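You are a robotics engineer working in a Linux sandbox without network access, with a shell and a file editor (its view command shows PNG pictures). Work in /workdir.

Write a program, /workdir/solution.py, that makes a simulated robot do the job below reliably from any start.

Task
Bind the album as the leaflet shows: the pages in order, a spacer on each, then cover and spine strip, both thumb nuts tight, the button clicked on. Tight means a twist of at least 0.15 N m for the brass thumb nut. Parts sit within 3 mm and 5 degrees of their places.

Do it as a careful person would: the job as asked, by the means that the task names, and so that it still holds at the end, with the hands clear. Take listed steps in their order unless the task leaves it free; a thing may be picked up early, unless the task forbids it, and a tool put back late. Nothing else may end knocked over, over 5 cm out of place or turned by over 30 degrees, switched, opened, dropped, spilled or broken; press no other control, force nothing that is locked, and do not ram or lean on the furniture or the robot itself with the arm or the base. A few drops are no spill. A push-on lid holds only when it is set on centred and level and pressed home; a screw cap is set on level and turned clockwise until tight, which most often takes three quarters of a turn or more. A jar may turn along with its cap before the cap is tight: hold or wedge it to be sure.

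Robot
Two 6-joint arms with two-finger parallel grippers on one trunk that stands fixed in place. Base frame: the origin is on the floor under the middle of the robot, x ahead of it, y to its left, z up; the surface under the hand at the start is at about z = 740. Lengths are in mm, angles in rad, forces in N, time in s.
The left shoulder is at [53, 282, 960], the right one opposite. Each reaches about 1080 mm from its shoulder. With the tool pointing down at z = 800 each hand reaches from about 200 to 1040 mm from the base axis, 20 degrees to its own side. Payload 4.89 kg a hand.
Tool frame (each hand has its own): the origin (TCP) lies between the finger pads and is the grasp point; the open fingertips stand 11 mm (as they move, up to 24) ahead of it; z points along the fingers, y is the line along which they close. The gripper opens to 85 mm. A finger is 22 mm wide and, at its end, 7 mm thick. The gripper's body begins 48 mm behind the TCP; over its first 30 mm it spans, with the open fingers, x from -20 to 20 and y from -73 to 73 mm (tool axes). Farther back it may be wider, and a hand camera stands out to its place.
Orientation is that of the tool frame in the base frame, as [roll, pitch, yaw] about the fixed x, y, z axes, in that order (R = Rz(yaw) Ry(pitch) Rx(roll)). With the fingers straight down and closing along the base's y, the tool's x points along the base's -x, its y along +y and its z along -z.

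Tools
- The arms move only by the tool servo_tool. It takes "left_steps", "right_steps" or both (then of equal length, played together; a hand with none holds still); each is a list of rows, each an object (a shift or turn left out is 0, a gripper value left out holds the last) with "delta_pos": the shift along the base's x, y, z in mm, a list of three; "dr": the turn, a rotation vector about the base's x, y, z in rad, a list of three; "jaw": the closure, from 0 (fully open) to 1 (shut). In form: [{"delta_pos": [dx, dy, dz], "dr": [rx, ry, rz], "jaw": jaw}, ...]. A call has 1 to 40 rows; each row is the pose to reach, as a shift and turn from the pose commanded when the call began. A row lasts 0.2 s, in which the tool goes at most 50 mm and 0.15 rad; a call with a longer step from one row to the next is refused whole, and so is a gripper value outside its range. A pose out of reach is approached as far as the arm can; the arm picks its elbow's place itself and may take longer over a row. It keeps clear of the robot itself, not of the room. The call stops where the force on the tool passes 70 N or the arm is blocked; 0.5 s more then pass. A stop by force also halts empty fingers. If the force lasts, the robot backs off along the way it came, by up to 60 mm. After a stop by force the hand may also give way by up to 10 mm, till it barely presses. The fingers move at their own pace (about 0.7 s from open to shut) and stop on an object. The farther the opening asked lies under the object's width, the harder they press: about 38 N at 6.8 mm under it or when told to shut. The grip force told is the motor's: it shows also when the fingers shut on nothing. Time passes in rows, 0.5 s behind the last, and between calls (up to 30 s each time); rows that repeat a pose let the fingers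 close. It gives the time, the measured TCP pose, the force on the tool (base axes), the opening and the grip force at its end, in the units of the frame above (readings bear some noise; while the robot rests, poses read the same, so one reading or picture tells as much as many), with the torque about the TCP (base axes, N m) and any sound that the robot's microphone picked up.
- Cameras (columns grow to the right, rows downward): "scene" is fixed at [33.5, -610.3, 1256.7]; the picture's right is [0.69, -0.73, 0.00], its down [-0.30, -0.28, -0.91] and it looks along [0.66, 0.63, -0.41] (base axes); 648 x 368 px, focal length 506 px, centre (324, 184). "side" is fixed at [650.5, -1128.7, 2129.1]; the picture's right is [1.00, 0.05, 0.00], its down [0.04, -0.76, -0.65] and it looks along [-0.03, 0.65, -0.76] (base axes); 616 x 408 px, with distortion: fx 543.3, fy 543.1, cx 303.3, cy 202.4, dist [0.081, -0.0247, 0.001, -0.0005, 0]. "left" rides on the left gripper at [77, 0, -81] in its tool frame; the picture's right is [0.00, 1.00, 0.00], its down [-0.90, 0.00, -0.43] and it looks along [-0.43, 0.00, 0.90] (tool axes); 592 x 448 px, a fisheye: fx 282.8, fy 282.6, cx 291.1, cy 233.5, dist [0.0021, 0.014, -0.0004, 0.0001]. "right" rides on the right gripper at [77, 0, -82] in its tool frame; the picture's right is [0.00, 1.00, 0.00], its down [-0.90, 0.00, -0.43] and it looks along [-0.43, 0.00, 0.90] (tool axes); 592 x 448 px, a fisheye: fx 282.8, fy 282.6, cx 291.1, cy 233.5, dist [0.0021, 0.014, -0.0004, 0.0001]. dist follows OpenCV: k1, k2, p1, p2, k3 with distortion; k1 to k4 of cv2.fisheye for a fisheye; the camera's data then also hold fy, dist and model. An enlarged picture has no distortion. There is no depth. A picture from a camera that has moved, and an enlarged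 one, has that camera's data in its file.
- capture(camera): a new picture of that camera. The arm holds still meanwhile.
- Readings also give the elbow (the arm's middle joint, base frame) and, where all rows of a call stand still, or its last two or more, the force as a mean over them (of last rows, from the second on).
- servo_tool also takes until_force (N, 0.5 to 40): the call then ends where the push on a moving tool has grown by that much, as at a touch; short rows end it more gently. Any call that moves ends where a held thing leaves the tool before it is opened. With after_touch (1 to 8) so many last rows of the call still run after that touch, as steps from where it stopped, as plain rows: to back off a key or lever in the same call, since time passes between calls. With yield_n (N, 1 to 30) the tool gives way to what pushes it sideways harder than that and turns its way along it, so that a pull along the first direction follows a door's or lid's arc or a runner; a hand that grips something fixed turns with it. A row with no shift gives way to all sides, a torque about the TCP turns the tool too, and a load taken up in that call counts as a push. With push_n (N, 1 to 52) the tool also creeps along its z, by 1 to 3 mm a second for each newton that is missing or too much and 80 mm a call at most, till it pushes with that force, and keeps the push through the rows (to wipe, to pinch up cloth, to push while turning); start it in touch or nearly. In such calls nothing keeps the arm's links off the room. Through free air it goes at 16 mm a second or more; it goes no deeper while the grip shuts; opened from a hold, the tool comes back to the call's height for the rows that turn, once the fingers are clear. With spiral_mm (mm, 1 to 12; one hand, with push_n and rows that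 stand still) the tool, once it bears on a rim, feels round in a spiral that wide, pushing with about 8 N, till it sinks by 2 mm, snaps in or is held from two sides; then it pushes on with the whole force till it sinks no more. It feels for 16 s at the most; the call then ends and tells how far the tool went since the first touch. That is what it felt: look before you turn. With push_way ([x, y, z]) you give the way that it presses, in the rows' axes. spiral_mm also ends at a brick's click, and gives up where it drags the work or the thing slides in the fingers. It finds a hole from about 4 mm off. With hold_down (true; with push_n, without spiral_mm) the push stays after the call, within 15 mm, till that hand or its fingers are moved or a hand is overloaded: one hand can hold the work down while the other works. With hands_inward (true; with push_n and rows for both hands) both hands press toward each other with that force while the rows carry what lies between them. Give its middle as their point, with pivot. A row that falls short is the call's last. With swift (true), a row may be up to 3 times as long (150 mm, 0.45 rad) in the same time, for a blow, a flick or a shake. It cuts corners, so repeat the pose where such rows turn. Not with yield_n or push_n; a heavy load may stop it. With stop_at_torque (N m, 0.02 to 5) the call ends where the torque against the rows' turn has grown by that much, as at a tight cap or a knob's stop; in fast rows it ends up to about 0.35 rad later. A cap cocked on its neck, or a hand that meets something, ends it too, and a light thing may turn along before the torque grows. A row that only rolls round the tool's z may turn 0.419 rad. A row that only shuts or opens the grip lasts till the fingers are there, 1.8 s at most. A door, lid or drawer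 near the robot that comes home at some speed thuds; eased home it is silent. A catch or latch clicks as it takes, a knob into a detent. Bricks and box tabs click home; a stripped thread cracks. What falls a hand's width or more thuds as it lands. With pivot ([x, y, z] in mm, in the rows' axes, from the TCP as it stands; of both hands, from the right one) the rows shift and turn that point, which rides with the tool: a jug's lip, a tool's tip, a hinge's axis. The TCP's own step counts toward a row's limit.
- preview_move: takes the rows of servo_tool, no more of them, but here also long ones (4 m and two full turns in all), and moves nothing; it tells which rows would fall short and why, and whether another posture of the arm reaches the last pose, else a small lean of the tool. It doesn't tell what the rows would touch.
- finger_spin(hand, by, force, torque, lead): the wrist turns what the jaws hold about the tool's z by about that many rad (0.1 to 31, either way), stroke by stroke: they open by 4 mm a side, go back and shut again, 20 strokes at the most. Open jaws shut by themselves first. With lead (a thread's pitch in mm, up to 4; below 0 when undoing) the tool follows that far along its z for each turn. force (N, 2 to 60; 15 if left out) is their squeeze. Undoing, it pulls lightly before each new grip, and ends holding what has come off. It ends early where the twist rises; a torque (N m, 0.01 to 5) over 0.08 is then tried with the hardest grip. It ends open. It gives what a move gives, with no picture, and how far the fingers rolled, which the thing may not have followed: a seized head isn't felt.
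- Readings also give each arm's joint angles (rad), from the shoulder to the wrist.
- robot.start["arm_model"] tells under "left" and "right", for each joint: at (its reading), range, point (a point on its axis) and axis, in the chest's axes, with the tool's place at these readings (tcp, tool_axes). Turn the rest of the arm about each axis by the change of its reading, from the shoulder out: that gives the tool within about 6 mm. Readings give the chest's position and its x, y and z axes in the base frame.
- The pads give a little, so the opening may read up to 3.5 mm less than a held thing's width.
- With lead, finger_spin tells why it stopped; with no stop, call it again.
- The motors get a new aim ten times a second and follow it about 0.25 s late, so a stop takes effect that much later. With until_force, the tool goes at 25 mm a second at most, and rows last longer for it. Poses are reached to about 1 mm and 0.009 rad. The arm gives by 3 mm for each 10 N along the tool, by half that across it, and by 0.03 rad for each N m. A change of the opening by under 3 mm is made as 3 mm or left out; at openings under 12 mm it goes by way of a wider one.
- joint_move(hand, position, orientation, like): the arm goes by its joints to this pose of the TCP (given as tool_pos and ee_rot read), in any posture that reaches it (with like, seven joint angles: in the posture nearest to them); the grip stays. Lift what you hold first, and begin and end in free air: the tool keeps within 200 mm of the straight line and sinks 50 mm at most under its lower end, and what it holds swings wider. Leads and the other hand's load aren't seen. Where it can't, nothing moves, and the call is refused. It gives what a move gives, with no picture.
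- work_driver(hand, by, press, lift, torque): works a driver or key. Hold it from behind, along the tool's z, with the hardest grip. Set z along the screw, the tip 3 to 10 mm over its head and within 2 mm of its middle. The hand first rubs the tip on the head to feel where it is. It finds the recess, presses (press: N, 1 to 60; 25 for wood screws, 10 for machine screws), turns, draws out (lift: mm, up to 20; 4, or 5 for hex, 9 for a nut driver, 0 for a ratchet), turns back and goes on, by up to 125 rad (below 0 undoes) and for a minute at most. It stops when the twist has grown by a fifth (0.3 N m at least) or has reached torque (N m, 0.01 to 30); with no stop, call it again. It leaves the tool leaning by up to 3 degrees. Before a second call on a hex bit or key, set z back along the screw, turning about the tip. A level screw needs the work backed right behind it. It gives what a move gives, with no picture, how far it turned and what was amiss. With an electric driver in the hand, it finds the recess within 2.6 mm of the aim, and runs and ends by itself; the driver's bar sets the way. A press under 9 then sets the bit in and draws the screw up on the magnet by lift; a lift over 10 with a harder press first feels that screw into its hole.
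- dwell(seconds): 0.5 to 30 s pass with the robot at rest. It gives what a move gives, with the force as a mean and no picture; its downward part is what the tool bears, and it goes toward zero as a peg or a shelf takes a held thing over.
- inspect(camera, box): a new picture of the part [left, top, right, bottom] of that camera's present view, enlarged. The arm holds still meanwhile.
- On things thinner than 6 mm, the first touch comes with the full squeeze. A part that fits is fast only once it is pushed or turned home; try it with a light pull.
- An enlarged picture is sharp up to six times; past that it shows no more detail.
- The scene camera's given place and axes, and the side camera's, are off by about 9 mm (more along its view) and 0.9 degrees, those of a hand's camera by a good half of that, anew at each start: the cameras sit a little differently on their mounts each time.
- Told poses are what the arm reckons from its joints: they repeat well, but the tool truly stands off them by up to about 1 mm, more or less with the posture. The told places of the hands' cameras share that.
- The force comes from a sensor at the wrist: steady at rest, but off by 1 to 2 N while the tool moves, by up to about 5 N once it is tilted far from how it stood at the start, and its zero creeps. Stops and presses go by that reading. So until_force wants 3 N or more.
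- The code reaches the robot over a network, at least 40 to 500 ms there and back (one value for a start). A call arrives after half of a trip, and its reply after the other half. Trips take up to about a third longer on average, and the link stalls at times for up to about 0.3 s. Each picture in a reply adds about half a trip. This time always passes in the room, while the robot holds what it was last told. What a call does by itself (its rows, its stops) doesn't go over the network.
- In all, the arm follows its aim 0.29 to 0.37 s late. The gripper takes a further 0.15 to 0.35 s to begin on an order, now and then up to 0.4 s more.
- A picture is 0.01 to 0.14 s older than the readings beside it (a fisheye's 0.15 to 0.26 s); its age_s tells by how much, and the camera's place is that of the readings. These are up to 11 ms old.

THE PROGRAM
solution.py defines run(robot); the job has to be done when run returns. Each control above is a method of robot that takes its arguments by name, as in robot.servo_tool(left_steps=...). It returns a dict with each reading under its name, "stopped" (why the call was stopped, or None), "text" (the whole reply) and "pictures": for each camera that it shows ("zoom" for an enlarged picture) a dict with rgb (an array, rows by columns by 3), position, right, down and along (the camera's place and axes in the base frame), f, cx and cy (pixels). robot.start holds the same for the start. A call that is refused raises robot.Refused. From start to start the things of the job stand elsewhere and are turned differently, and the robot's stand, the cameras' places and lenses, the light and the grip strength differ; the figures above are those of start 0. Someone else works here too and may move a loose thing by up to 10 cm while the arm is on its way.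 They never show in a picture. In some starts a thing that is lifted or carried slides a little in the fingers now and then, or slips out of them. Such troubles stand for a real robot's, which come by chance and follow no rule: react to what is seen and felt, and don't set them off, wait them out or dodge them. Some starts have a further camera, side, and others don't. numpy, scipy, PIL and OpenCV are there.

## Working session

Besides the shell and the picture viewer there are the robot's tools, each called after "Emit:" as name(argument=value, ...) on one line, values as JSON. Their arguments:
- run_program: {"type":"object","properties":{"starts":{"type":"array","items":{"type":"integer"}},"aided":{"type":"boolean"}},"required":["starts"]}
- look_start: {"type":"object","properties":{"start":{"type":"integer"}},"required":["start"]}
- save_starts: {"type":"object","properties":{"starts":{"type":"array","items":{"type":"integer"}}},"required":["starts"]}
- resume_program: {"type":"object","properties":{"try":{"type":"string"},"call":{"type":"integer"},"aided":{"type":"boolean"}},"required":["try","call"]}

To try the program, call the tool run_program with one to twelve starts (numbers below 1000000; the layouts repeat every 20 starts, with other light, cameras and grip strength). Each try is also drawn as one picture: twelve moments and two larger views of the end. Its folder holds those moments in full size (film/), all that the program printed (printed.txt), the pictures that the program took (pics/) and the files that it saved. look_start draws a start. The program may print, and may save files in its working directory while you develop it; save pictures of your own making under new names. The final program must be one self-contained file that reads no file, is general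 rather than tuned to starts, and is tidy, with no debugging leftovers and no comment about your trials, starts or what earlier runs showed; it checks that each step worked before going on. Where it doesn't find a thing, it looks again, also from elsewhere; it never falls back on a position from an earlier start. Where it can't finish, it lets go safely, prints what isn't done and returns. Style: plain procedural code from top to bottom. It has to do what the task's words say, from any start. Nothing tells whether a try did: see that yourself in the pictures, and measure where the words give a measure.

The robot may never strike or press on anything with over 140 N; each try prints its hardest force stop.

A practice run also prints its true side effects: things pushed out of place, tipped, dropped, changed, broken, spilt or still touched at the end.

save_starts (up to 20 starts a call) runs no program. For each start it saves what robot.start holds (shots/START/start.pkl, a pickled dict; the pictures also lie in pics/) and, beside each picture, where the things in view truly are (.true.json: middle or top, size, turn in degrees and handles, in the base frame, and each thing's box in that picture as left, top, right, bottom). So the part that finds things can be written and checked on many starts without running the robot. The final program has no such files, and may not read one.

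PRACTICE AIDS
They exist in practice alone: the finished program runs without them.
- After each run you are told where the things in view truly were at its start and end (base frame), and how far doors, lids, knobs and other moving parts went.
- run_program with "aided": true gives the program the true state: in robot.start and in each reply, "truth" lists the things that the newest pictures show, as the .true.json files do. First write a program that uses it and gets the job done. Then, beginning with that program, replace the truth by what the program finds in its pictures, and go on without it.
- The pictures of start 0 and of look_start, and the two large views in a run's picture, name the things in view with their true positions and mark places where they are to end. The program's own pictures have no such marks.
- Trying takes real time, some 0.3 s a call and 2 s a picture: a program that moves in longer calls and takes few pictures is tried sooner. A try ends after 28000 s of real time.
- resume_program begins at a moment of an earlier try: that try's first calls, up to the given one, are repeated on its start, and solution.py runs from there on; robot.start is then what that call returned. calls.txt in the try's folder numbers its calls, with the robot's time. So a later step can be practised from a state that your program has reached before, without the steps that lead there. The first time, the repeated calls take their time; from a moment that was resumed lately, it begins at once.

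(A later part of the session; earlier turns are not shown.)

```bash
cd /workdir; cat src/5_steps.py | head -420
```

```text
# ---------------------------------------------------------------- holding

def width_of(name):
    return FLAT[name][0] if name in FLAT else 2 * ROUND[name][0][-1][0]


def holding(hand):
    return reading(hand, "grip_force") > 6


def level_of(layer):
    """How high the stack's part of that number belongs, in the back cover's frame."""
    return sum(FLAT[name][1] for name in ["back cover"] + STACK[:layer])


def album_points(hand):
    """Points on the album as far as it is bound, and on its jig."""
    def block(half_x, low_y, high_y, top):
        return lattice(np.linspace(-half_x, half_x, 21), np.linspace(low_y, high_y, 10), np.linspace(0, top, 4))

    done = STACK[:state["stacked"]]
    level = level_of(len(done))
    face = level_of(len(done) - 1) if done and FLAT[done[-1]][0] < 20 else level
    jig = block(71, -33, 33, 5)
    points = [block(60, -27, 27, face), block(60, 11, 27, level), jig[np.abs(jig[:, 0]) > 48]]
    if done and "front cover" not in done:
        points.append(block(33, -22, 8, face + PHOTO_HEIGHT))
    for tip in PINS["posts"] + PINS["stud"] * ("front cover" in done):
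        points += [circle(tip - UP * depth, 3, 8)[0] for depth in range(0, 40, 8)]
    nuts = [circle(nut + UP * height, 12, 12)[0] for nut in state["bound nuts"] for height in (4, ROUND_HEIGHT)]
    return np.vstack([apply(state[hand]["album"], np.vstack(points)), *nuts])


def is_hidden_by(name, pose, view, points):
    """For each point, whether the view shows the part at that pose in its place."""
    if name in ROUND:
        return np.linalg.norm((points - apply(pose, UP * ROUND_HEIGHT / 2))[..., :2], axis=-1) < 16
    width, thickness, _ = FLAT[name]
    eye, points = (apply(np.linalg.inv(pose), each) - UP * thickness / 2 for each in (view["camera"][:3, 3], points))
    crossings = eye + (points - eye) * eye[2] / (eye[2] - points[..., 2:])
    return (np.abs(crossings[..., :2]) < [LENGTH / 2 + 3, width / 2 + 3]).all(-1)


def obstacles(views, name, pose):
    """Points that the hand has to keep clear of when it takes the part at that pose."""
    hand = views[0]["hand"]
    middle = over_mat(hand, pose[:3, 3])
    grid = plane(middle + UP * (REST_HEIGHT + 1), 76, 76, 2)
    covered = np.min([sample(1 - colour_map(view, "mat"), project(view, grid)) for view in views], 0) > 0.7
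    hidden = np.all([is_hidden_by(name, pose, view, grid) for view in views], 0)
    low = grid[cv2.medianBlur(np.uint8(covered & ~hidden), 3) > 0]
    # The leaflet leans back from beyond the mat's far edge.
    leaflet = lattice([state["mat end"] + 15], middle[1] + np.arange(-120, 121, 8), np.arange(0, 250, 8))
    leaflet += leaflet[:, 2:] * [0.55, 0, 0] + UP * middle[2]
    return np.vstack([low, low - UP * 6, album_points(hand), leaflet])


def clearance(grasp, opening, points):
    """The least gap between the points and the hand: pads, knuckles, linkage, body, camera."""
    half = opening / 2
    boxes = np.array([[(-11, half - 2, 0), (11, half + 7.5, 38)], [(-11, half, 17), (11, half + 14, 38)],
                      [(-20, -1, 38), (20, half + 31, 94)], [(-42, -1, 94), (42, 42, 250)],
                      [(42, -1, 83), (100, 22, 128)]])
    x, y, z = apply(np.linalg.inv(grasp), points).T
    local = np.stack([x, np.abs(y), reach(opening) - z], 1)[:, None]
    return np.maximum(boxes[:, 0] - local, local - boxes[:, 1]).max(2).min()


def misgrips_at(grasp):
    """How often a grasp like this one has failed."""
    return sum(np.linalg.norm((grasp - other)[:3, 3]) + 20 * np.linalg.norm((grasp - other)[:3, :3]) < 12
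               for other in state["misgrips"])


def release(robot, hand):
    set_jaws(robot, hand, reading(hand, "width") + 10)
    state[hand]["taken at"] = None


def grip(robot, hand, name, pose, grasp, width, opening, spare):
    """Grips the part that lies at that pose, where it is that wide. Tells whether the fingers hold it.

    They may meet the ground up to spare mm short of the grasp, and then close just above it.
    """
    back = -grasp[:3, 2]
    approach = shifted(grasp, back * (24 if tilt_of(pose) < 0.1 else 36))
    move(robot, hand, make_pose([*approach[:2, 3], max(approach[2, 3], state[hand]["aim"][2, 3])], grasp[:3, :3]),
         opening)
    state["misgrips"].append(grasp)
    if move(robot, hand, approach, step=5, hold=2, until_force=6):
        return False
    view = photograph(robot, hand, corners(name, pose, 8))
    is_edge_on = name in FLAT and pose[:3, 2] @ back < 0.7
    if not is_edge_on and refine([view], name, pose, [1.5, 1.5, 1.5, 0.03, 0.03, 0.03])[1] < 0.4:
        return False
    if move(robot, hand, grasp, step=3, until_force=4):
        if (tool_pose(hand) - grasp)[:3, 3] @ back > spare:
            return False
        move(robot, hand, shifted(state[hand]["aim"], back * (reach(width) - reach(opening))))
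    set_jaws(robot, hand, width - (SQUEEZE if name in FLAT else HARD_SQUEEZE))
    state[hand]["taken at"] = tool_pose(hand)
    if holding(hand) and reading(hand, "width") < width + 2.5:
        if not move(robot, hand, shifted(state[hand]["aim"], UP * 8), step=5, until_force=12) and holding(hand):
            state["misgrips"] = []
            return True
    release(robot, hand)
    return False


def carry(robot, hand, name, target):
    """Takes the held part to the target, over the posts. Tells whether it is still held there."""
    aim, step = state[hand]["aim"], 25 if name in FLAT else 16
    if np.linalg.norm((target - aim)[:2, 3]) > 10:
        height = max(target[2, 3], state[hand]["mat"] + CARRY_HEIGHT + reach(width_of(name)))
        for way in (aim, target):
            if move(robot, hand, make_pose([*way[:2, 3], height], way[:3, :3]), step=step) or not holding(hand):
                return False
    return not move(robot, hand, target, step=step, hold=2) and holding(hand)


def spot_aside(robot, hand):
    """A bare spot on this hand's side of the mat. The hand comes back from looking for it."""
    start, near = state[hand]["aim"], state[hand]["album"][:3, 3] + [10, 320 * SIDE[hand], 0]
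    spot = free_place(look_from(robot, hand, station(hand)[:3, 3]), near, 60)
    move(robot, hand, start)
    return spot


def set_down(robot, hand, name, target):
    """Takes the held part over to the target, turns it there, and lets it go on the mat."""
    above = shifted(target, UP * 75)
    ways = [make_pose(above[:3, 3], state[hand]["aim"][:3, :3]), above, shifted(target, UP * 16)]
    if all(carry(robot, hand, name, way) for way in ways):
        move(robot, hand, target, step=1.5, until_force=4)
        release(robot, hand)
        move(robot, hand, nudged(state[hand]["aim"], [0, 0, -30, 0, 0, 0]), step=5)


def let_go(robot, hand):
    """Frees the hand: what it still holds goes back to where it was taken."""
    origin = state[hand]["taken at"]
    if origin is not None and reading(hand, "grip_force") > 8:
        rise(robot, hand)
        move(robot, hand, make_pose(over_mat(hand, origin[:3, 3], SAFE_HEIGHT), origin[:3, :3]), step=25)
        move(robot, hand, origin, step=4, until_force=4)
    if origin is not None:
        release(robot, hand)
    rise(robot, hand)


def squared(name, held):
    """A pose in the tool's frame, turned about the part's holes or middle to lie square to the pads."""
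    anchor = holes_of(name).mean(0) if name in FLAT else UP * ROUND_HEIGHT / 2
    along = held[:3, 0] if name in FLAT else unit(np.cross([0, 1, 0], held[:3, 2]))
    up = unit(np.cross(along, [0, 1, 0]))
    up *= np.sign(up @ held[:3, 2])
    axes = np.stack([along, np.cross(up, along), up], 1)
    return make_pose(apply(held, anchor) - axes @ anchor, axes)


def measure_held(robot, hand, name, held):
    """The part's pose in the tool's frame as the camera sees it now; the old one if it can't be made out."""
    view = photograph(robot, hand, corners(name, tool_pose(hand) @ held, 10))
    guess = view["tool"] @ held
    if name in FLAT:
        # Board gives in the grip, and is then only as wide as the opening.
        narrowed = np.diag([1, min(1, reading(hand, "width") / width_of(name)), 1, 1])
        pose, support = measure_flat([view], name, guess @ narrowed, [4, 1, 3, 0.03, 0.08, 0.02], 0.8)
        pose = pose @ np.linalg.inv(narrowed)
    else:
        steps = np.arange(-6, 6.1, 0.6)
        shifts = lattice(steps, [-0.5, 0, 0.5], steps) @ view["tool"][:3, :3].T
        guesses = [nudged(guess, [0, 0, 0, 0, pitch, 0]) for pitch in (0, -0.15, 0.15, -0.3, 0.3)]
        pose, support = measure_round([view], name, guesses, shifts, [1, 1, 1, 0.02, 0.05, 0.01])
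    return squared(name, np.linalg.inv(view["tool"]) @ pose) if support > 0.6 else held


# ---------------------------------------------------------------- pages, spacers, cover and strip

def seat_of(hand, layer):
    """Where the stack's part of that number belongs."""
    inset = (FLAT["back cover"][0] - FLAT[STACK[layer]][0]) / 2
    return nudged(state[hand]["album"], [0, inset, level_of(layer), 0, 0, 0])


def is_on_posts(name, pose, album):
    """Tells whether a flat part at that pose has a post through each of its holes."""
    gaps = apply(np.linalg.inv(album) @ pose, holes_of(name) * [1, 1, 0])[:, None] - PINS["posts"]
    return ((np.linalg.norm(gaps[..., :2], axis=2) < 3) & (gaps[..., 2] < -2.5)).any(1).all()


def is_seated(hand, layer, pose):
    """Tells whether the stack's part of that number lies all the way down on the posts."""
    name = STACK[layer]
    above = (apply(pose, holes_of(name)) - apply(seat_of(hand, layer), holes_of(name)))[:, 2]
    return is_on_posts(name, pose, state[hand]["album"]) and above.max() < (3.5 if name == "spacer" else 2.2)


def flat_grasps(hand, name, pose):
    """Ways to grip a flat part: grasp, width there, opening, depth that can be spared, cost.

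    It is taken by its long edges; one that stands steep, by the faces at its raised edge.
    """
    width, thickness, _ = FLAT[name]
    along = pose[:3, 0] * (1 if abs(yaw_of(pose)) < 2.3 else -1)
    across = unit(np.cross(UP, along))
    frame = make_pose(apply(pose, UP * thickness / 2), np.stack([along, across, np.cross(along, across)], 1))
    _, run, climb = pose[:3, 1] @ frame[:3, :3] * np.copysign(1, pose[:3, 1] @ frame[:3, 2])
    ways = []
    if climb < 0.7:
        span, sag = width * abs(run) + thickness * climb, (width * climb + thickness * abs(run)) / 2
        # Off its rests it is taken with the very tips, which then catch nothing that lies under it.
        depth = GRIP_DEPTH if abs(pose[2, 3] - state[hand]["mat"] - REST_HEIGHT) < 1.6 else 4 - thickness
        ways += [(make_pose([0, aside, reach(span) - sag - depth], downward()), span, span + 11,
                  depth + thickness, 4 * climb + abs(aside) / 5) for aside in (0, -3.5, 3.5)]
    if climb > 0.5:
        # The fingers swing it up about its lower edge, off whatever it leans on.
        lean = np.arctan2(run, climb)
        raised = np.sign(lean) * np.clip(abs(lean) - 0.15, 0, 0.42)
        opening = min(2 * width * np.sin(abs(lean - raised)) + 18, OPEN)
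        bite = max(10, width * (1 - np.cos(lean - raised)) + reach(0) - reach(opening) + 5)
        foot = make_pose(np.array([0, run, climb]) * -width / 2, turn("x", -raised))
        ways.append((foot @ make_pose(UP * (width - bite + reach(0)), downward()), thickness + PHOTO_HEIGHT,
                     opening, 4, 2.2))
    return [(frame @ shifted(grasp, [x, 0, 0]), *rest, cost + abs(x) / 30)
            for grasp, *rest, cost in ways for x in np.linspace(-56, 56, 29)]


def drag_clear(robot, hand, name, pose):
    """Slides a flat part down its slope, or away from the posts, with the shut fingertips."""
    album = state[hand]["album"]
    away = album[:3, 1] * np.sign(apply(np.linalg.inv(album), pose[:3, 3])[1] - FIRST_POST[1])
    way = unit(pose[:3, 2] * [1, 1, 0]) if tilt_of(pose) > 0.35 else away
    top = apply(pose, [0, 4 * (name == "front cover"), FLAT[name][1]])
    touch = make_pose(top + UP * reach(0), downward(wrapped(2 * yaw_of(pose)) / 2))
    move(robot, hand, make_pose(over_mat(hand, top, SAFE_HEIGHT), touch[:3, :3]), 0, hold=5)
    if move(robot, hand, shifted(touch, UP * -4), step=4, until_force=4):
        move(robot, hand, shifted(state[hand]["aim"], way * 16), step=2, push_n=3)


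def lay_flat(robot, hand, name, held, spot):
    """Lays down a flat part that is held askew. One held by its faces is leant so that it falls face up."""
    is_pinched = reading(hand, "width") < 8
    axes = turn("ZX", -np.pi / 2, 0.6 * np.sign(held[1, 2]) * is_pinched) @ downward()
    hanging = apply(held, corners(name, np.eye(4), 0))[:, 2].max()
    set_down(robot, hand, name, make_pose(spot + UP * 3 - axes[:, 2] * max(hanging, reach(0)), axes))


def take_flat(robot, views, name, pose):
    """Grips a flat part by its long edges and gives its pose in the tool's frame.

    One that leans or is hemmed in is only laid better; then, as after a failed grip, None is given.
    """
    hand = views[0]["hand"]
    if tilt_of(pose) < 0.05:
        pose = make_pose(pose[:3, 3], turn("z", yaw_of(pose)))
    points, ways = obstacles(views, name, pose), flat_grasps(hand, name, pose)
    rooms = [min(clearance(nudged(grasp, [0, 0, 1.5 - spare + reach(width) - reach(opening), 0, 0, 0]), opening, points),
                 0.5) for grasp, width, opening, spare, _ in ways]
    best = np.argmax([2 * room - way[-1] - 2 * misgrips_at(way[0]) for room, way in zip(rooms, ways)])
    grasp, on_posts = ways[best][0], is_on_posts(name, pose, state[hand]["album"])
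    if not on_posts and len(state["misgrips"]) % 3 == (0 if rooms[best] < -2 else 2):
        state["misgrips"].append(np.eye(4))
        return drag_clear(robot, hand, name, pose)

    held = np.linalg.inv(grasp) @ pose
    is_askew = (abs(held[1, 2]) > 0.1 or abs(held[0, 3]) > 30) and not on_posts
    spot = spot_aside(robot, hand) if is_askew else None
    if not grip(robot, hand, name, pose, *ways[best][:4]):
        return None
    held = np.linalg.inv(state[hand]["taken at"]) @ pose
    return lay_flat(robot, hand, name, held, spot) if is_askew else squared(name, held)


def thread(robot, hand, layer, held):
    """Leads the held part down the posts and lets it go there. Tells whether it did."""
    name, seat, album = STACK[layer], seat_of(hand, layer), state[hand]["album"]
    floor = seat[2, 3] + (PHOTO_HEIGHT if name == "spacer" else 0)
    height = apply(album, FIRST_POST)[2] - seat[2, 3]
    if not carry(robot, hand, name, shifted(seat, UP * (height + 14)) @ np.linalg.inv(held)):
        return False
    held = measure_held(robot, hand, name, held)
    # A hole that is off centre catches on a post's tip, or on the shoulder under its thread.
    for miss in [(0, 0), (0, 0), (-0.6, 0), (0.6, 0), (0, 0.6), (0, -0.6), (-1, 0), (1, 0)]:
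        goal = shifted(seat, [*miss, 0]) @ np.linalg.inv(held)
        last = max(0, floor + reach(width_of(name)) - goal[2, 3]) + 1
        move(robot, hand, shifted(goal, UP * (height + 4)), step=6)
        caught = move(robot, hand, shifted(goal, UP * last), step=2.5, until_force=4)
        if not holding(hand):
            return False
        held = measure_held(robot, hand, name, held)
        pose = tool_pose(hand) @ held
        height = pose[2, 3] - seat[2, 3]
        if is_on_posts(name, pose, album) and not (caught and height > last + 2):
            break
    if is_on_posts(name, pose, album):
        release(robot, hand)
    return is_on_posts(name, pose, album)


def stack_part(robot, layer):
    """Puts the stack's part of that number on the posts and sees that it has come down on them."""
    name, lost_at = STACK[layer], None
    for _ in range(TRIES):
        views, pose = locate(robot, name, lost_at)
        hand = views[0]["hand"]
        if is_seated(hand, layer, pose):
            return
        held = take_flat(robot, views, name, pose)
        threaded = held is not None and thread(robot, hand, layer, held)
        lost_at = reading(hand, "tool_pos")
        let_go(robot, hand)
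        state["album seen by"] = None
        if threaded:
            view = look_at_album(robot, hand)
            pose, support = measure_flat([view], name, seat_of(hand, layer), [1.5, 1.5, 2, 0.02, 0.02, 0.02], 0.7)
            if support > 0.65 and is_seated(hand, layer, pose):
                return
    raise Unfinished(f"the {name} does not go onto the posts")


# ---------------------------------------------------------------- nuts and button

def take_round(robot, views, name, pose):
    """Grips a round part across its rim where there is room. Gives its pose in the tool's frame, or None.

    One that doesn't stand upright is taken, if possible, so that it can be tipped over toward upright.
    """
    hand, tilt, axis = views[0]["hand"], tilt_of(pose), pose[:3, 2]
    yaws = np.radians(np.arange(-90, 91, 15))
    if tilt < 0.35:
        ways = [(yaw, 0, 4, abs(yaw)) for yaw in yaws]
    elif tilt > 2.6:
        ways = [(yaw, pitch, 2, abs(yaw) + 4 * (pitch == 0)) for yaw in yaws for pitch in (LEAN_BACK, 0)]
    else:
        yaw = np.arctan2(-axis[1], -axis[0])
        ways = [(yaw, LEAN_BACK, 3, 0), (yaw, 0, 5, 1), (wrapped(yaw + np.pi), 0, 5, 4)]
        ways = [way for way in ways if abs(way[0] + reading(hand, "joint angles")[0]) < 2.8]
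    middle, points = apply(pose, UP * ROUND_HEIGHT / 2), obstacles(views, name, pose)
    grasps = [(nudged(make_pose(middle, downward(yaw, pitch)), [0, 0, depth - reach(width_of(name)), 0, 0, 0]), cost)
              for yaw, pitch, depth, cost in ways]
    opening = width_of(name) + 11
    merits = [2 * min(clearance(grasp, opening, points), 4) - cost - 3 * misgrips_at(grasp) for grasp, cost in grasps]
    if grip(robot, hand, name, pose, grasps[np.argmax(merits)][0], width_of(name), opening, 4):
        return squared(name, np.linalg.inv(state[hand]["taken at"]) @ pose)
    return None


def tip_over(robot, hand, name, held, spot):
    """Sets the held part down on that spot, turned as far toward upright as the hand can lean."""
    lean = np.arctan2(held[0, 2], -held[2, 2])
    yaw = -SIDE[hand] * np.pi / 2
    if -2.8 < lean < -0.9:
        axes = downward(-yaw)
    else:
        axes = downward(yaw, np.clip(lean if lean > -2.8 else np.pi, LEAN_BACK, LEAN_OVER))
    set_down(robot, hand, name, make_pose(spot + UP * 5 - axes @ apply(held, UP * ROUND_HEIGHT / 2), axes))


def set_on(robot, hand, name, held, tip):
    """Lowers the held part over a pin's tip and lets it go. Gives the place of its underside, or None."""
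    # The button is set on with the pads along the spine, so that they keep clear of the strip.
    across = wrapped(2 * yaw_of(state[hand]["album"])) / 2 - SIDE[hand] * np.pi / 2
    on_tip = make_pose(tip, turn("z", across if name == "button" else 0))
    for _ in range(3):
        if not carry(robot, hand, name, shifted(on_tip, UP * 12) @ np.linalg.inv(held)):
            break
        held = measure_held(robot, hand, name, held)
        entry = on_tip @ np.linalg.inv(held)
        move(robot, hand, shifted(entry, UP * 3), step=6)
        move(robot, hand, shifted(entry, UP * -6), step=1.5, until_force=4)
        if holding(hand) and reading(hand, "tool_pos")[2] > entry[2, 3] - 2.5:
            move(robot, hand, hold=4, push_n=6, spiral_mm=2.5)
        if holding(hand) and reading(hand, "tool_pos")[2] < entry[2, 3] - 2.5:
            release(robot, hand)
            return np.array([*tip[:2], (tool_pose(hand) @ held)[2, 3]])
    return None


def put_on_pin(robot, name, pin, lost_at):
    """Gets a nut or the button onto its pin, after standing it upright if need be.

    Gives the open hand that is left over it, and the place of the part's underside.
    """
    for _ in range(TRIES):
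        views, pose = locate(robot, name, lost_at)
        hand, upright = views[0]["hand"], tilt_of(pose) < 0.35
        tip = apply(state[hand]["album"], pin)
        if upright and np.linalg.norm((pose[:3, 3] - tip)[:2]) < 3:
            return hand, np.array([*tip[:2], pose[2, 3]])
        spot = None if upright else spot_aside(robot, hand)
        held = take_round(robot, views, name, pose)
        if held is not None and not upright:
            tip_over(robot, hand, name, held, spot)
        elif held is not None:
            state["album seen by"] = None
            place = set_on(robot, hand, name, held, tip)
            if place is not None:
                return hand, place
        lost_at = reading(hand, "tool_pos")
        let_go(robot, hand)
    raise Unfinished(f"the {name} cannot be set in its place")


def height_on_pin(robot, hand, name, home):
    """How far above its home the nut or button stands on its pin, or None if it isn't there."""
    view = photograph(robot, hand, corners(name, make_pose(home + UP * 3), 10))
    shifts = lattice(np.arange(-1.2, 1.3, 0.6), np.arange(-1.2, 1.3, 0.6), np.arange(-2, 10, 0.5))
    pose, support = measure_round([view], name, [make_pose(home)], shifts, [0.3, 0.3, 2, 0.01, 0.01, 0.01])
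    return pose[2, 3] - home[2] if support > 0.5 else None


def spin_nut(robot, hand, angle, torque):
    """Turns the nut between the fingers. Tells whether the twist rose to that torque."""
    state["reply"] = robot.finger_spin(hand=hand, by=angle, torque=torque, lead=float(np.sign(angle)) * THREAD_PITCH)
    state[hand]["aim"], reason = tool_pose(hand), state["reply"]["stopped"] or ""
    if reading(hand, "width") < width_of("nut") + 5:
        set_jaws(robot, hand, width_of("nut") + 10)
```

```bash
cd /workdir; sed -n 420,500p src/5_steps.py; cat src/4_finding.py; cat dev/debug.py dev/drops.py
```

```text
        set_jaws(robot, hand, width_of("nut") + 10)
    return "torque asked for" in reason


def tighten(robot, hand, home, height):
    """Screws down the nut that stands that high above its home. Tells whether it ends tight and down."""
    for _ in range(8):
        place = home + UP * (max(height, 0) + 3 + reach(width_of("nut")))
        grasp = make_pose(place, downward(yaw_of(state[hand]["aim"])))
        if np.linalg.norm((grasp - state[hand]["aim"])[:3, 3]) > 10:
            move(robot, hand, shifted(grasp, UP * 20), width_of("nut") + 10, step=20, hold=3)
        move(robot, hand, grasp, step=4, until_force=6)
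        tight = spin_nut(robot, hand, 31, NUT_TORQUE) and spin_nut(robot, hand, 3, NUT_TORQUE)
        height = height_on_pin(robot, hand, "nut", home)
        if height is None or tight and height < 2.5:
            return height is not None
        if tight:
            # It binds before it is down: back it off and start it anew.
            spin_nut(robot, hand, -6, 4 * NUT_TORQUE)
    return False


def press_on(robot, hand, home, height):
    """Presses the button with the shut fingers, harder and harder until it clicks. Tells whether it is home."""
    axes = downward(yaw_of(state[hand]["aim"]))
    touch = make_pose(home + UP * (height + ROUND_HEIGHT + reach(0)), axes)
    move(robot, hand, shifted(touch, UP * 8), step=15)
    set_jaws(robot, hand, 0)
    move(robot, hand, shifted(touch, UP * -8), step=2, until_force=4)
    for force in (12, 25, 38, 52):
        move(robot, hand, hold=6, push_n=force)
        if state["clicked"]:
            break
    move(robot, hand, shifted(touch, UP * 8), step=10)
    move(robot, hand, opening=50, hold=5)
    height = height_on_pin(robot, hand, "button", home)
    return height is not None and height < (3 if state["clicked"] else 1)


def fasten(robot, name, pin):
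    """Puts a nut on its post and tightens it, or the button on the stud and presses it on."""
    lost_at, state["clicked"] = None, False
    for _ in range(3):
        hand, place = put_on_pin(robot, name, pin, lost_at)
        home = apply(state[hand]["album"], pin) - UP * HOME_DEPTH[name]
        done = (tighten if name == "nut" else press_on)(robot, hand, home, place[2] - home[2])
        rise(robot, hand)
        unwind(robot, hand)
        state["album seen by"], lost_at = None, home
        if done:
            state["bound nuts"] += [home] if name == "nut" else []
            return
    raise Unfinished(f"the {name} does not go home")


# ---------------------------------------------------------------- the job

def run(robot):
    state.update({"reply": robot.start, "stacked": 0, "bound nuts": []})
    for hand in SIDE:
        state[hand] = {"aim": tool_pose(hand), "mat": MAT_HEIGHT, "taken at": None}
    to_do = STACK + ["first thumb nut", "second thumb nut", "button"]
    try:
        get_ready(robot)
        for layer in range(len(STACK)):
            stack_part(robot, layer)
            state["stacked"] += 1
            to_do.pop(0)
        for name, pin in [("nut", FIRST_POST), ("nut", SECOND_POST), ("button", STUD)]:
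            fasten(robot, name, pin)
            to_do.pop(0)
        print("The album is bound.")
    except (Unfinished, robot.Refused) as trouble:
        print(f"Stopped: {trouble}. Not done: {', '.join(to_do)}.")
    for hand in SIDE:
        let_go(robot, hand)
        if "mat middle" in state:
            park(robot, hand)


# ---------------------------------------------------------------- looking for the parts

def find_mat(views):
    """Notes the mat's middle and its far edge. Tells whether the mat was seen."""
    grid = plane([650, 0, MAT_HEIGHT], 400, 700, 4)
    green = np.max([sample(colour_map(view, "mat"), project(view, grid)) for view in views], 0) > 0.5
    count, labels, sizes, _ = cv2.connectedComponentsWithStats(cv2.medianBlur(np.uint8(green), 5))
    areas = sizes[1:, cv2.CC_STAT_AREA]
    if count < 2 or areas.max() < 4000:
        return False
    low, high = np.percentile(grid[labels == 1 + areas.argmax()], [0.3, 99.7], 0)
    state["mat middle"], state["mat end"] = (low + high) / 2, high[0]
    return True


def over_mat(hand, place, height=0.0):
    return np.array([place[0], place[1], state[hand]["mat"] + height])


def free_place(view, near, radius):
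    """The point of the mat nearest to the given one that has bare mat all round it."""
    grid = plane(over_mat(view["hand"], near), 160, 160, 2)
    bare = cv2.medianBlur(np.uint8(sample(colour_map(view, "mat"), project(view, grid)) > 0.4), 3)
    room = cv2.distanceTransform(np.pad(bare, 1), cv2.DIST_L2, 5)[1:-1, 1:-1] * 2
    cost = np.linalg.norm((grid - near)[..., :2], axis=2) + 20 * np.maximum(radius - room, 0)
    return grid.reshape(-1, 3)[cost.argmin()]


def corners(name, pose, margin):
    """Points that a picture must take in to show the part with that margin."""
    if name in ROUND:
        return pose[:3, 3] + lattice([-12 - margin, 12 + margin], [-12 - margin, 12 + margin], [0, 15])
    half_x, half_y = LENGTH / 2 + margin, FLAT[name][0] / 2 + margin
    return apply(pose, lattice([-half_x, half_x], [-half_y, half_y], [0]))


def is_possible(view, name, pose):
    """Tells whether a loose part can lie there: not in the air, and not where a bound nut shows."""
    arm, eye = state[view["hand"]], view["camera"][:3, 3]
    if "album" in arm and pose[2, 3] - arm["mat"] > 30:
        span = [70, 37] if name in ROUND else [110, 80]
        if (np.abs(apply(np.linalg.inv(arm["album"]), pose[:3, 3]))[:2] > span).any():
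            return False
    sight = unit(apply(pose, UP * 10) - eye)
    return all(np.linalg.norm(np.cross(nut + UP * 10 - eye, sight)) > 14 for nut in state["bound nuts"])


def sightings(view, name, heights, earlier=None):
    """Rough poses of loose parts of that kind at these heights in a whole view, each with its score.

    Wood is much like brass in colour, so a round part also scores by its rim, and by being new
    since an earlier view from the same place.
    """
    hand, found = view["hand"], []
    span, below = view["camera"][2, 3] - state[hand]["mat"], view["tool"][:3, 3] - [20, 0, 0]
    for height in heights:
        grid, bonus = plane(over_mat(hand, below, height), 0.7 * span, span, 2), 0
        if name in ROUND:
            bonus = 1.5 * np.maximum(rim_shown(view, name, grid) - 0.6, -0.1)
            if earlier is not None:
                bonus += 1.2 * sample(newly_covered(view, earlier), project(view, grid + UP * 10))
        found += detect(view, name, grid, 6, bonus)
    return [(score, pose) for score, pose in found if is_possible(view, name, pose)]


def fit_flat(views, name, rough):
    """A flat part's pose from a rough one, with the share of edges found: none if it is another part."""
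    views = [view for view in views if unit((view["camera"] - rough)[:3, 3]) @ rough[:3, 2] > 0.25] or views
    pose, support = measure_flat(views, name, rough, [3, 3, 5, 0.08, 0.08, 0.05], 0.85)
    rivals = [likeness(views, other, pose) for other in FLAT if FLAT[other][0] == FLAT[name][0]]
    return pose, support * (likeness(views, name, pose) >= max(0.5, *rivals))


def recognise_leaning(views, name, guess):
    """The pose of a flat part that lies about the guess at any slope, and the share of its edges found."""
    guess = make_pose(over_mat(views[0]["hand"], guess[:3, 3], 26), guess[:3, :3])
    steps = np.random.default_rng(0).uniform(-1, 1, (2500, 6)) * [30, 25, 28, 0.3, 0.15, 0.1]
    roughs = []
    for roll, yaw, _ in lattice([0, -0.55, 0.55, -1.1, 1.1], [0, np.pi] if FLAT[name][0] > 20 else [0], [0]):
        start, tilted = nudged(guess, [0, 0, 0, 0, 0, yaw]), steps + [0, 0, 0, roll, 0, 0]
        start = nudged(start, tilted[scores_about(views, name, start, tilted).argmax()])
        roughs.append(search(views, name, start, [5, 4, 4, 0.2, 0.15, 0.08]))
    roughs.sort(key=lambda rough: -scores_about(views, name, rough, np.zeros((1, 6)))[0])
    return max((fit_flat(views, name, rough) for rough in roughs[:3]), key=lambda fit: fit[1])


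def fit_round(views, name, rough):
    """A round part's pose from a rough one, with the share of edges found: none if it is another part."""
    shifts = lattice(np.arange(-6, 6.1, 0.6), np.arange(-6, 6.1, 0.6), [0])
    pose, support = measure_round(views, name, resting_poses(name, rough[:3, 3]), shifts, [1, 1, 1, 0.05, 0.05, 0.05])
    rivals = [likeness(views, other, rough) for other in ROUND]
    return pose, support * (likeness(views, name, rough) >= max(0.4, *rivals))


def recognise(views, name, place):
    """The pose of the part that lies about that place in close views, and the share of its edges found."""
    view, best = views[0], (None, 0)
    heights = (REST_HEIGHT, 0, 18, 26, -8, 36, 46, -16, 56) if name in FLAT else (0, 12, 44, 50, -9)
    first = place[2] - state[view["hand"]]["mat"]
    for height in [first] + [height for height in heights if abs(height - first) > 3]:
        for _, rough in detect(view, name, plane(over_mat(view["hand"], place, height), 110, 110, 1.5), 3):
            if np.linalg.norm((rough[:3, 3] - place)[:2]) < 40 and is_possible(view, name, rough):
                fit = (fit_flat if name in FLAT else fit_round)(views, name, rough)
                best = max(best, fit, key=lambda each: each[1])
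            if best[1] > CLEAR:
                return best
    return best


def examine(robot, name, guess):
    """Looks closely at what may be the part, from its sides too unless it shows clearly and level.

    Gives the views and the part's pose, or None for that.
    """
    place, yaw = guess[:3, 3], wrapped(2 * yaw_of(guess) + 1.2) / 2 - 0.6
    hand, views = hand_for(place), []
    if state["album seen by"] != hand:
        look_at_album(robot, hand)
    for way in (yaw, yaw - 1.1 * SIDE[hand], yaw + 1.1 * SIDE[hand]):
        lookout = place + turn("z", way) @ [10, 0, 0]
        lookout[0] = min(lookout[0], state["mat end"] - 5)
        lookout[2] = max(state[hand]["mat"], place[2] - 15) + SAFE_HEIGHT
        points = corners(name, guess, 22 if name in FLAT and not views else 36)
        views.append(look_from(robot, hand, lookout, max(way, -2.4), points))
        if name in FLAT and len(views) > 1:
            pose, support = recognise_leaning(views, name, guess)
        else:
            pose, support = recognise(views, name, place)
        if support > CLEAR and (tilt_of(pose) < 0.06 or len(views) > 1) or name in ROUND and support < 0.3:
            break
    return views, pose if support > 0.55 else None


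def locate(robot, name, lost_at):
    """Finds a loose part, first of all near where one was lost. Gives close views and its pose."""
    middle = state["mat middle"]
    stations = [station(hand)[:3, 3] for hand in SIDE]
    rounds = [stations, stations, [middle + [0, 0, 170]]]
    rounds += [[middle + [x, y, 170]] for y in (-170, -380, 170, 380) for x in (-110, 60)]
    if lost_at is None:
        state.update({"overview": {}, "ruled out": [], "misgrips": []})
    else:
        rounds.insert(int(name in ROUND), [np.array([min(lost_at[0] + 30, middle[0] + 100), lost_at[1], middle[2] + 150])])
    for places in rounds:
        heights, found = [REST_HEIGHT, 0, 25, 45] if name in FLAT else [0, 44], []
        for place in places:
            view = look_from(robot, hand_for(place), place)
            if places is stations:
                found += sightings(view, name, heights[:1], state["overview"].setdefault(view["hand"], view))
            else:
                found += sightings(view, name, heights)
        for _ in range(3):
            ranked = [(promise(score, guess[:3, 3], lost_at), guess) for score, guess in found]
            score, guess = max(ranked, key=lambda each: each[0], default=(0, None))
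            if score < 0.3:
                break
            views, pose = examine(robot, name, guess)
            if pose is not None:
                return views, pose
            state["ruled out"].append(guess[:3, 3])
    raise Unfinished(f"no loose {name} is to be found")


def promise(score, place, lost_at):
    """A sighting's score, less for each vain look there and for lying far from where the part was lost."""
    vain = sum(np.linalg.norm((place - other)[:2]) < 20 for other in state["ruled out"])
    return score * 0.5 ** vain - (0 if lost_at is None else min(np.linalg.norm((place - lost_at)[:2]) / 400, 0.4))


def hand_for(place):
    return "left" if place[1] > state["mat middle"][1] + 10 else "right"


def measure_pins(view, name, guesses, margin):
    """The album's pose by those of its pins, or None if they don't show."""
    steps = np.arange(-margin, margin + 0.1, 0.3)
    both = len(PINS[name]) > 1
    spread = [2, 2, 0.7, 1e-3, 1e-3, 0.02] if both else [2, 2, 0.01, 1e-3, 1e-3, 1e-3]
    pose, support = measure_round([view], name, guesses, lattice(steps, steps, [0]), spread)
    return make_pose(pose[:3, 3], turn("z", yaw_of(pose))) if support > (0.7 if both else 0.55) else None


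def look_at_album(robot, hand):
    """Photographs the album and notes where this hand sees it now: it has play in its jig."""
    album = state[hand]["album"]
    points = np.vstack([corners("back cover", shifted(album, UP * height), 6) for height in (0, 36)])
    view = look_from(robot, hand, album[:3, 3] + [30, 10, 100], 0, points)
    pose = measure_pins(view, list(PINS)[len(state["bound nuts"])], [album], 4)
    if pose is not None:
        state[hand]["album"] = make_pose([*pose[:2, 3], album[2, 3]], pose[:3, :3])
    state["album seen by"] = hand
    return view


# ---------------------------------------------------------------- getting ready

def calibrate_camera(robot, hand, name, guess):
    """Finds how the camera sits on the hand, from views of a waiting part and a touch on the mat."""
    arm, fits, place = state[hand], [], guess[:3, 3]
    for x, y, z, yaw in [(10, 0, 0, 0), (10, 0, 0, 1.3), (10, 0, 0, -1.3),
                         (10, -60, 0, 0), (10, 60, 0, 0), (70, 0, 50, 0)]:
        view = look_from(robot, hand, over_mat(hand, place + [x, y, 0], SAFE_HEIGHT + z), yaw,
                         corners(name, guess, 30))
        guess, support = recognise([view], name, guess[:3, 3])
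        if support < 0.6:
            return False
        fits.append((view, guess))
    mount, height, misfit = solve_mount(fits, name)
    if misfit > 0.5:
        return False
    arm["mount"] = shifted(mount, UP * (height - REST_HEIGHT - arm["mat"]))

    spot = free_place(photograph(robot, hand), (place + state["mat middle"]) / 2, 30)
    fingers = make_pose(spot + UP * reach(0), downward())
    move(robot, hand, shifted(fingers, UP * 75), 0)
    move(robot, hand, shifted(fingers, UP * 20), step=25)
    touched = move(robot, hand, shifted(fingers, UP * -20), step=2, until_force=4)
    arm["mat"] = reading(hand, "tool_pos")[2] - reach(0)
    arm["mount"] = shifted(mount, UP * (height - REST_HEIGHT - arm["mat"]))
    rise(robot, hand)
    return bool(touched)


def find_album(robot, hand):
    """Finds the back cover in its jig, and its posts. Tells whether it did."""
    view = look_from(robot, hand, state["mat middle"] + [0, 20 * SIDE[hand], 170])
    for _, guess in sightings(view, "back cover", [JIG_HEIGHT])[:2]:
        place = guess[:3, 3]
        view = look_from(robot, hand, place + [30, 10, 100], 0, corners("back cover", guess, 25))
        for _, rough in detect(view, "back cover", plane(place, 110, 110, 1.5), 1):
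            pose, _ = measure_flat([view], "back cover", rough, [3, 3, 0.1, 1e-3, 1e-3, 0.05], 0.85)
            pose = measure_pins(view, "posts", [pose, nudged(pose, [0, 0, 0, 0, 0, np.pi])], 4)
            if pose is not None:
                state[hand]["album"], state["album seen by"] = pose, hand
                return True
    return False


def get_ready(robot):
    """Finds the mat, and for each hand the camera's place, the mat's height and the album."""
    for hand in SIDE:
        picture = robot.start["pictures"].get(hand) or robot.capture(camera=hand)["pictures"][hand]
        mount = np.linalg.inv(tool_pose(hand)) @ told_camera(picture)
        _, green, blue = mat_colour(picture["rgb"])
        warmth = MAT_BLUE * green / blue
        state[hand].update({"told mount": mount, "mount": mount, "lens": picture,
                            "balance": np.float32([1 / warmth, 1, warmth])})
    for x in (700, 500, 850, None):
        if find_mat([photograph(robot, hand) for hand in SIDE]):
            break
        if x is None:
            raise Unfinished("the mat is not to be found")
        for hand in SIDE:
            move(robot, hand, make_pose([x, 250 * SIDE[hand], MAT_HEIGHT + 330], downward()), OPEN, hold=2)

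    for hand in ("right", "left"):
        for attempt in range(4):
            view = look_from(robot, hand, station(hand)[:3, 3])
            found = [(score - abs(pose[1, 3] - state["mat middle"][1] - 100 * SIDE[hand]) / 600, name, pose)
                     for name in STACK if FLAT[name][0] > 20
                     for score, pose in sightings(view, name, [REST_HEIGHT])[:1]]
            found.sort(key=lambda each: -each[0])
            if found and calibrate_camera(robot, hand, *found[attempt // 2 % len(found)][1:]):
                if find_album(robot, hand):
                    break
        else:
            raise Unfinished(f"the {hand} hand's camera cannot make out the parts")


# ================================================================ DEBUG WRAPPER (development only)
import pickle as _pk, time as _time, traceback as _tb
np.set_printoptions(precision=1, suppress=True, linewidth=250)
_L, _V, _D = [], [], {'calls': 0, 'depth': 0, 'truth': [], 'states': {}}
def log(*a): _L.append('%4d %6.1f ' % (_D['calls'], state.get('reply', {}).get('clock', 0)) + ' ' * _D['depth'] + ' '.join(str(x) for x in a))
def _f(x):
    if isinstance(x, np.ndarray) and x.shape == (4, 4):
        return '<%s %s>' % (np.array2string(x[:3, 3], precision=2), np.degrees(Rotation.from_matrix(x[:3, :3]).as_euler('xyz')))
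    if isinstance(x, np.ndarray): return str(x) if x.size < 5 else '.'
    if isinstance(x, dict): return 'v%s' % x.get('n')
    if isinstance(x, (list, tuple)): return '(' + ','.join(_f(y) for y in x[:3]) + ')'
    if isinstance(x, (float, np.floating)): return '%.2f' % x
    return '' if isinstance(x, _Robot) else str(x)
def _wrap(name, nargs=9, enter=False):
    fn = globals()[name]
    def wrapper(*a, **k):
        head = name + ' ' + ' '.join(_f(x) for x in a[:nargs])
        if enter:
            log('>>', head)
            if _D['depth'] == 0: _D['states'][_D['calls']] = _pk.dumps(_slim())
        _D['depth'] += 1
        try: r = fn(*a, **k)
        finally: _D['depth'] -= 1
        if r is not None or not enter: log(' '.join((head + ' = ' + _f(r)).split()))
        return r
    globals()[name] = wrapper
def _slim():
    return {k: (dict(v, lens={a: (b if a != 'rgb' else np.zeros(b.shape[:2] + (0,))) for a, b in v.get('lens', {}).items()}) if k in SIDE else v) for k, v in state.items() if k not in ('reply', 'overview')}
class _Robot:
    def __init__(s, r): s._r = r; s.start = r.start; s.Refused = r.Refused
    def __getattr__(s, n):
        def call(**k):
            r = getattr(s._r, n)(**k); _D['calls'] += 1
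            if n in ('capture', 'inspect'): _D['truth'] = r.get('truth', [])
            elif n != 'preview_move':
                h = k.get('hand') or ('left' if 'left_steps' in k else 'right')
                t = r['text'].split('\n'); i = [j for j, l in enumerate(t) if l.startswith('chest axes')]
                ex = [l[:110] for l in t[:i[0]] if 'heard' in l] + [l[:130 if 'changed by as' not in l else 17] for l in t[i[0] + 1:]]
                if ex or r['stopped'] or 'push_n' in k or _D.get('all'):
                    log('  *', n, h, {a: b for a, b in k.items() if 'steps' not in a and a != 'hand'}, r[h + '_tool_pos'], 'F', r[h + '_wrist_force'], 'w', r[h + '_width'], r[h + '_grip_force'], ex)
            return r
        return call
_make_view = make_view
def make_view(hand, picture):
    v = _make_view(hand, picture); v['n'] = len(_V)
    _V.append(dict({k: x for k, x in v.items() if k != 'rgb'}, png=cv2.imencode('.png', v['rgb'])[1], truth=_D['truth'], width=float(reading(hand, 'width'))))
    return v
def _true(name, place):
    T = [t for t in _D['truth'] if all(w in t['name'].split() for w in name.split())]
    if T:
        t = min(T, key=lambda t: np.linalg.norm(np.array(t['centre']) - place)); log('    truth', name, t['centre'][:2], t['foot_top_z'][0], 'yaw', t['yaw'], 'tilt', t['tilt'])
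for _n, _a in [('measure_flat', 2), ('measure_round', 2), ('recognise', 3), ('recognise_leaning', 2), ('drag_clear', 3), ('lay_flat', 4), ('solve_mount', 0), ('free_place', 1), ('measure_held', 3), ('grip', 8), ('thread', 3), ('set_on', 3), ('height_on_pin', 3), ('tighten', 4), ('press_on', 4), ('calibrate_camera', 3), ('find_album', 2), ('tip_over', 5)]: _wrap(_n, _a)
for _n in ('get_ready', 'stack_part', 'fasten'): _wrap(_n, enter=True)
_sightings = sightings
def sightings(view, name, heights, earlier=None):
    r = _sightings(view, name, heights, earlier); log('sightings', _f(view), name, ' '.join('%.2f@%d,%d,%d' % (s, *p[:3, 3]) for s, p in sorted(r, key=lambda e: -e[0])[:5])); return r
_locate = locate
def locate(robot, name, lost_at):
    if lost_at is not None: log('!! RETRY', name, lost_at)
    r = _locate(robot, name, lost_at); _true(name, r[1][:3, 3]); return r
_run = run
def run(robot):
    t = _time.time()
    try: _run(_Robot(robot))
    except BaseException: log(_tb.format_exc()); raise
    finally:
        log('END real %.0f s, cpu %.0f s' % (_time.time() - t, _time.process_time()))
        print(_L[-1], '; retries:', [l.split('RETRY')[1][:12] for l in _L if 'RETRY' in l])
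        open('log.txt', 'w').write('\n'.join(_L) + '\n')
        _pk.dump({'views': _V, 'state': _slim(), 'states': _D['states']}, open('views.pkl', 'wb'))

# ---- forced drops (development only)
_P = {'flat': 0.5, 'round': 0.6, 'max': 2}
_carry, _dropped = carry, {}
def carry(robot, hand, name, target):
    if 'rng' not in _D: _D['rng'] = np.random.default_rng(int(abs(robot.start['left_tool_pos'][0]) * 10) + int(robot.start['pictures']['left']['rgb'].sum() % 1000 if 'left' in robot.start['pictures'] else 0))
    rng, aim, key = _D['rng'], state[hand]['aim'], max(_D['states'], default=0)
    if np.linalg.norm((target - aim)[:2, 3]) > 10 and _dropped.get(key, 0) < (_P['max'] if name in ROUND else 1) and rng.random() < _P['flat' if name in FLAT else 'round']:
        _dropped[key] = _dropped.get(key, 0) + 1
        share = np.clip(rng.uniform(-0.4, 1.3), 0, 1) ** 0.6
        height = max(target[2, 3], state[hand]['mat'] + CARRY_HEIGHT + reach(width_of(name)))
        move(robot, hand, make_pose([*aim[:2, 3], height], aim[:3, :3]), step=25)
        spin = Rotation.from_matrix(target[:3, :3] @ aim[:3, :3].T).as_rotvec()
        move_by(robot, hand, share * (target - aim)[:3, 3] * [1, 1, 0], share * spin, step=25)
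        log('## DROP', name, '%.2f' % share, reading(hand, 'tool_pos'))
        kick = rng.normal(0, 1, 3) * [1, 1, 0]
        move_by(robot, hand, kick * (12 if name in ROUND else 4), rng.normal(0, 0.2 if name in ROUND else 0.04, 3), opening=width_of(name) + 5, step=max(np.linalg.norm(kick), 0.2) * (3 if name in ROUND else 1), hold=2)
        return False
    return _carry(robot, hand, name, target)
```

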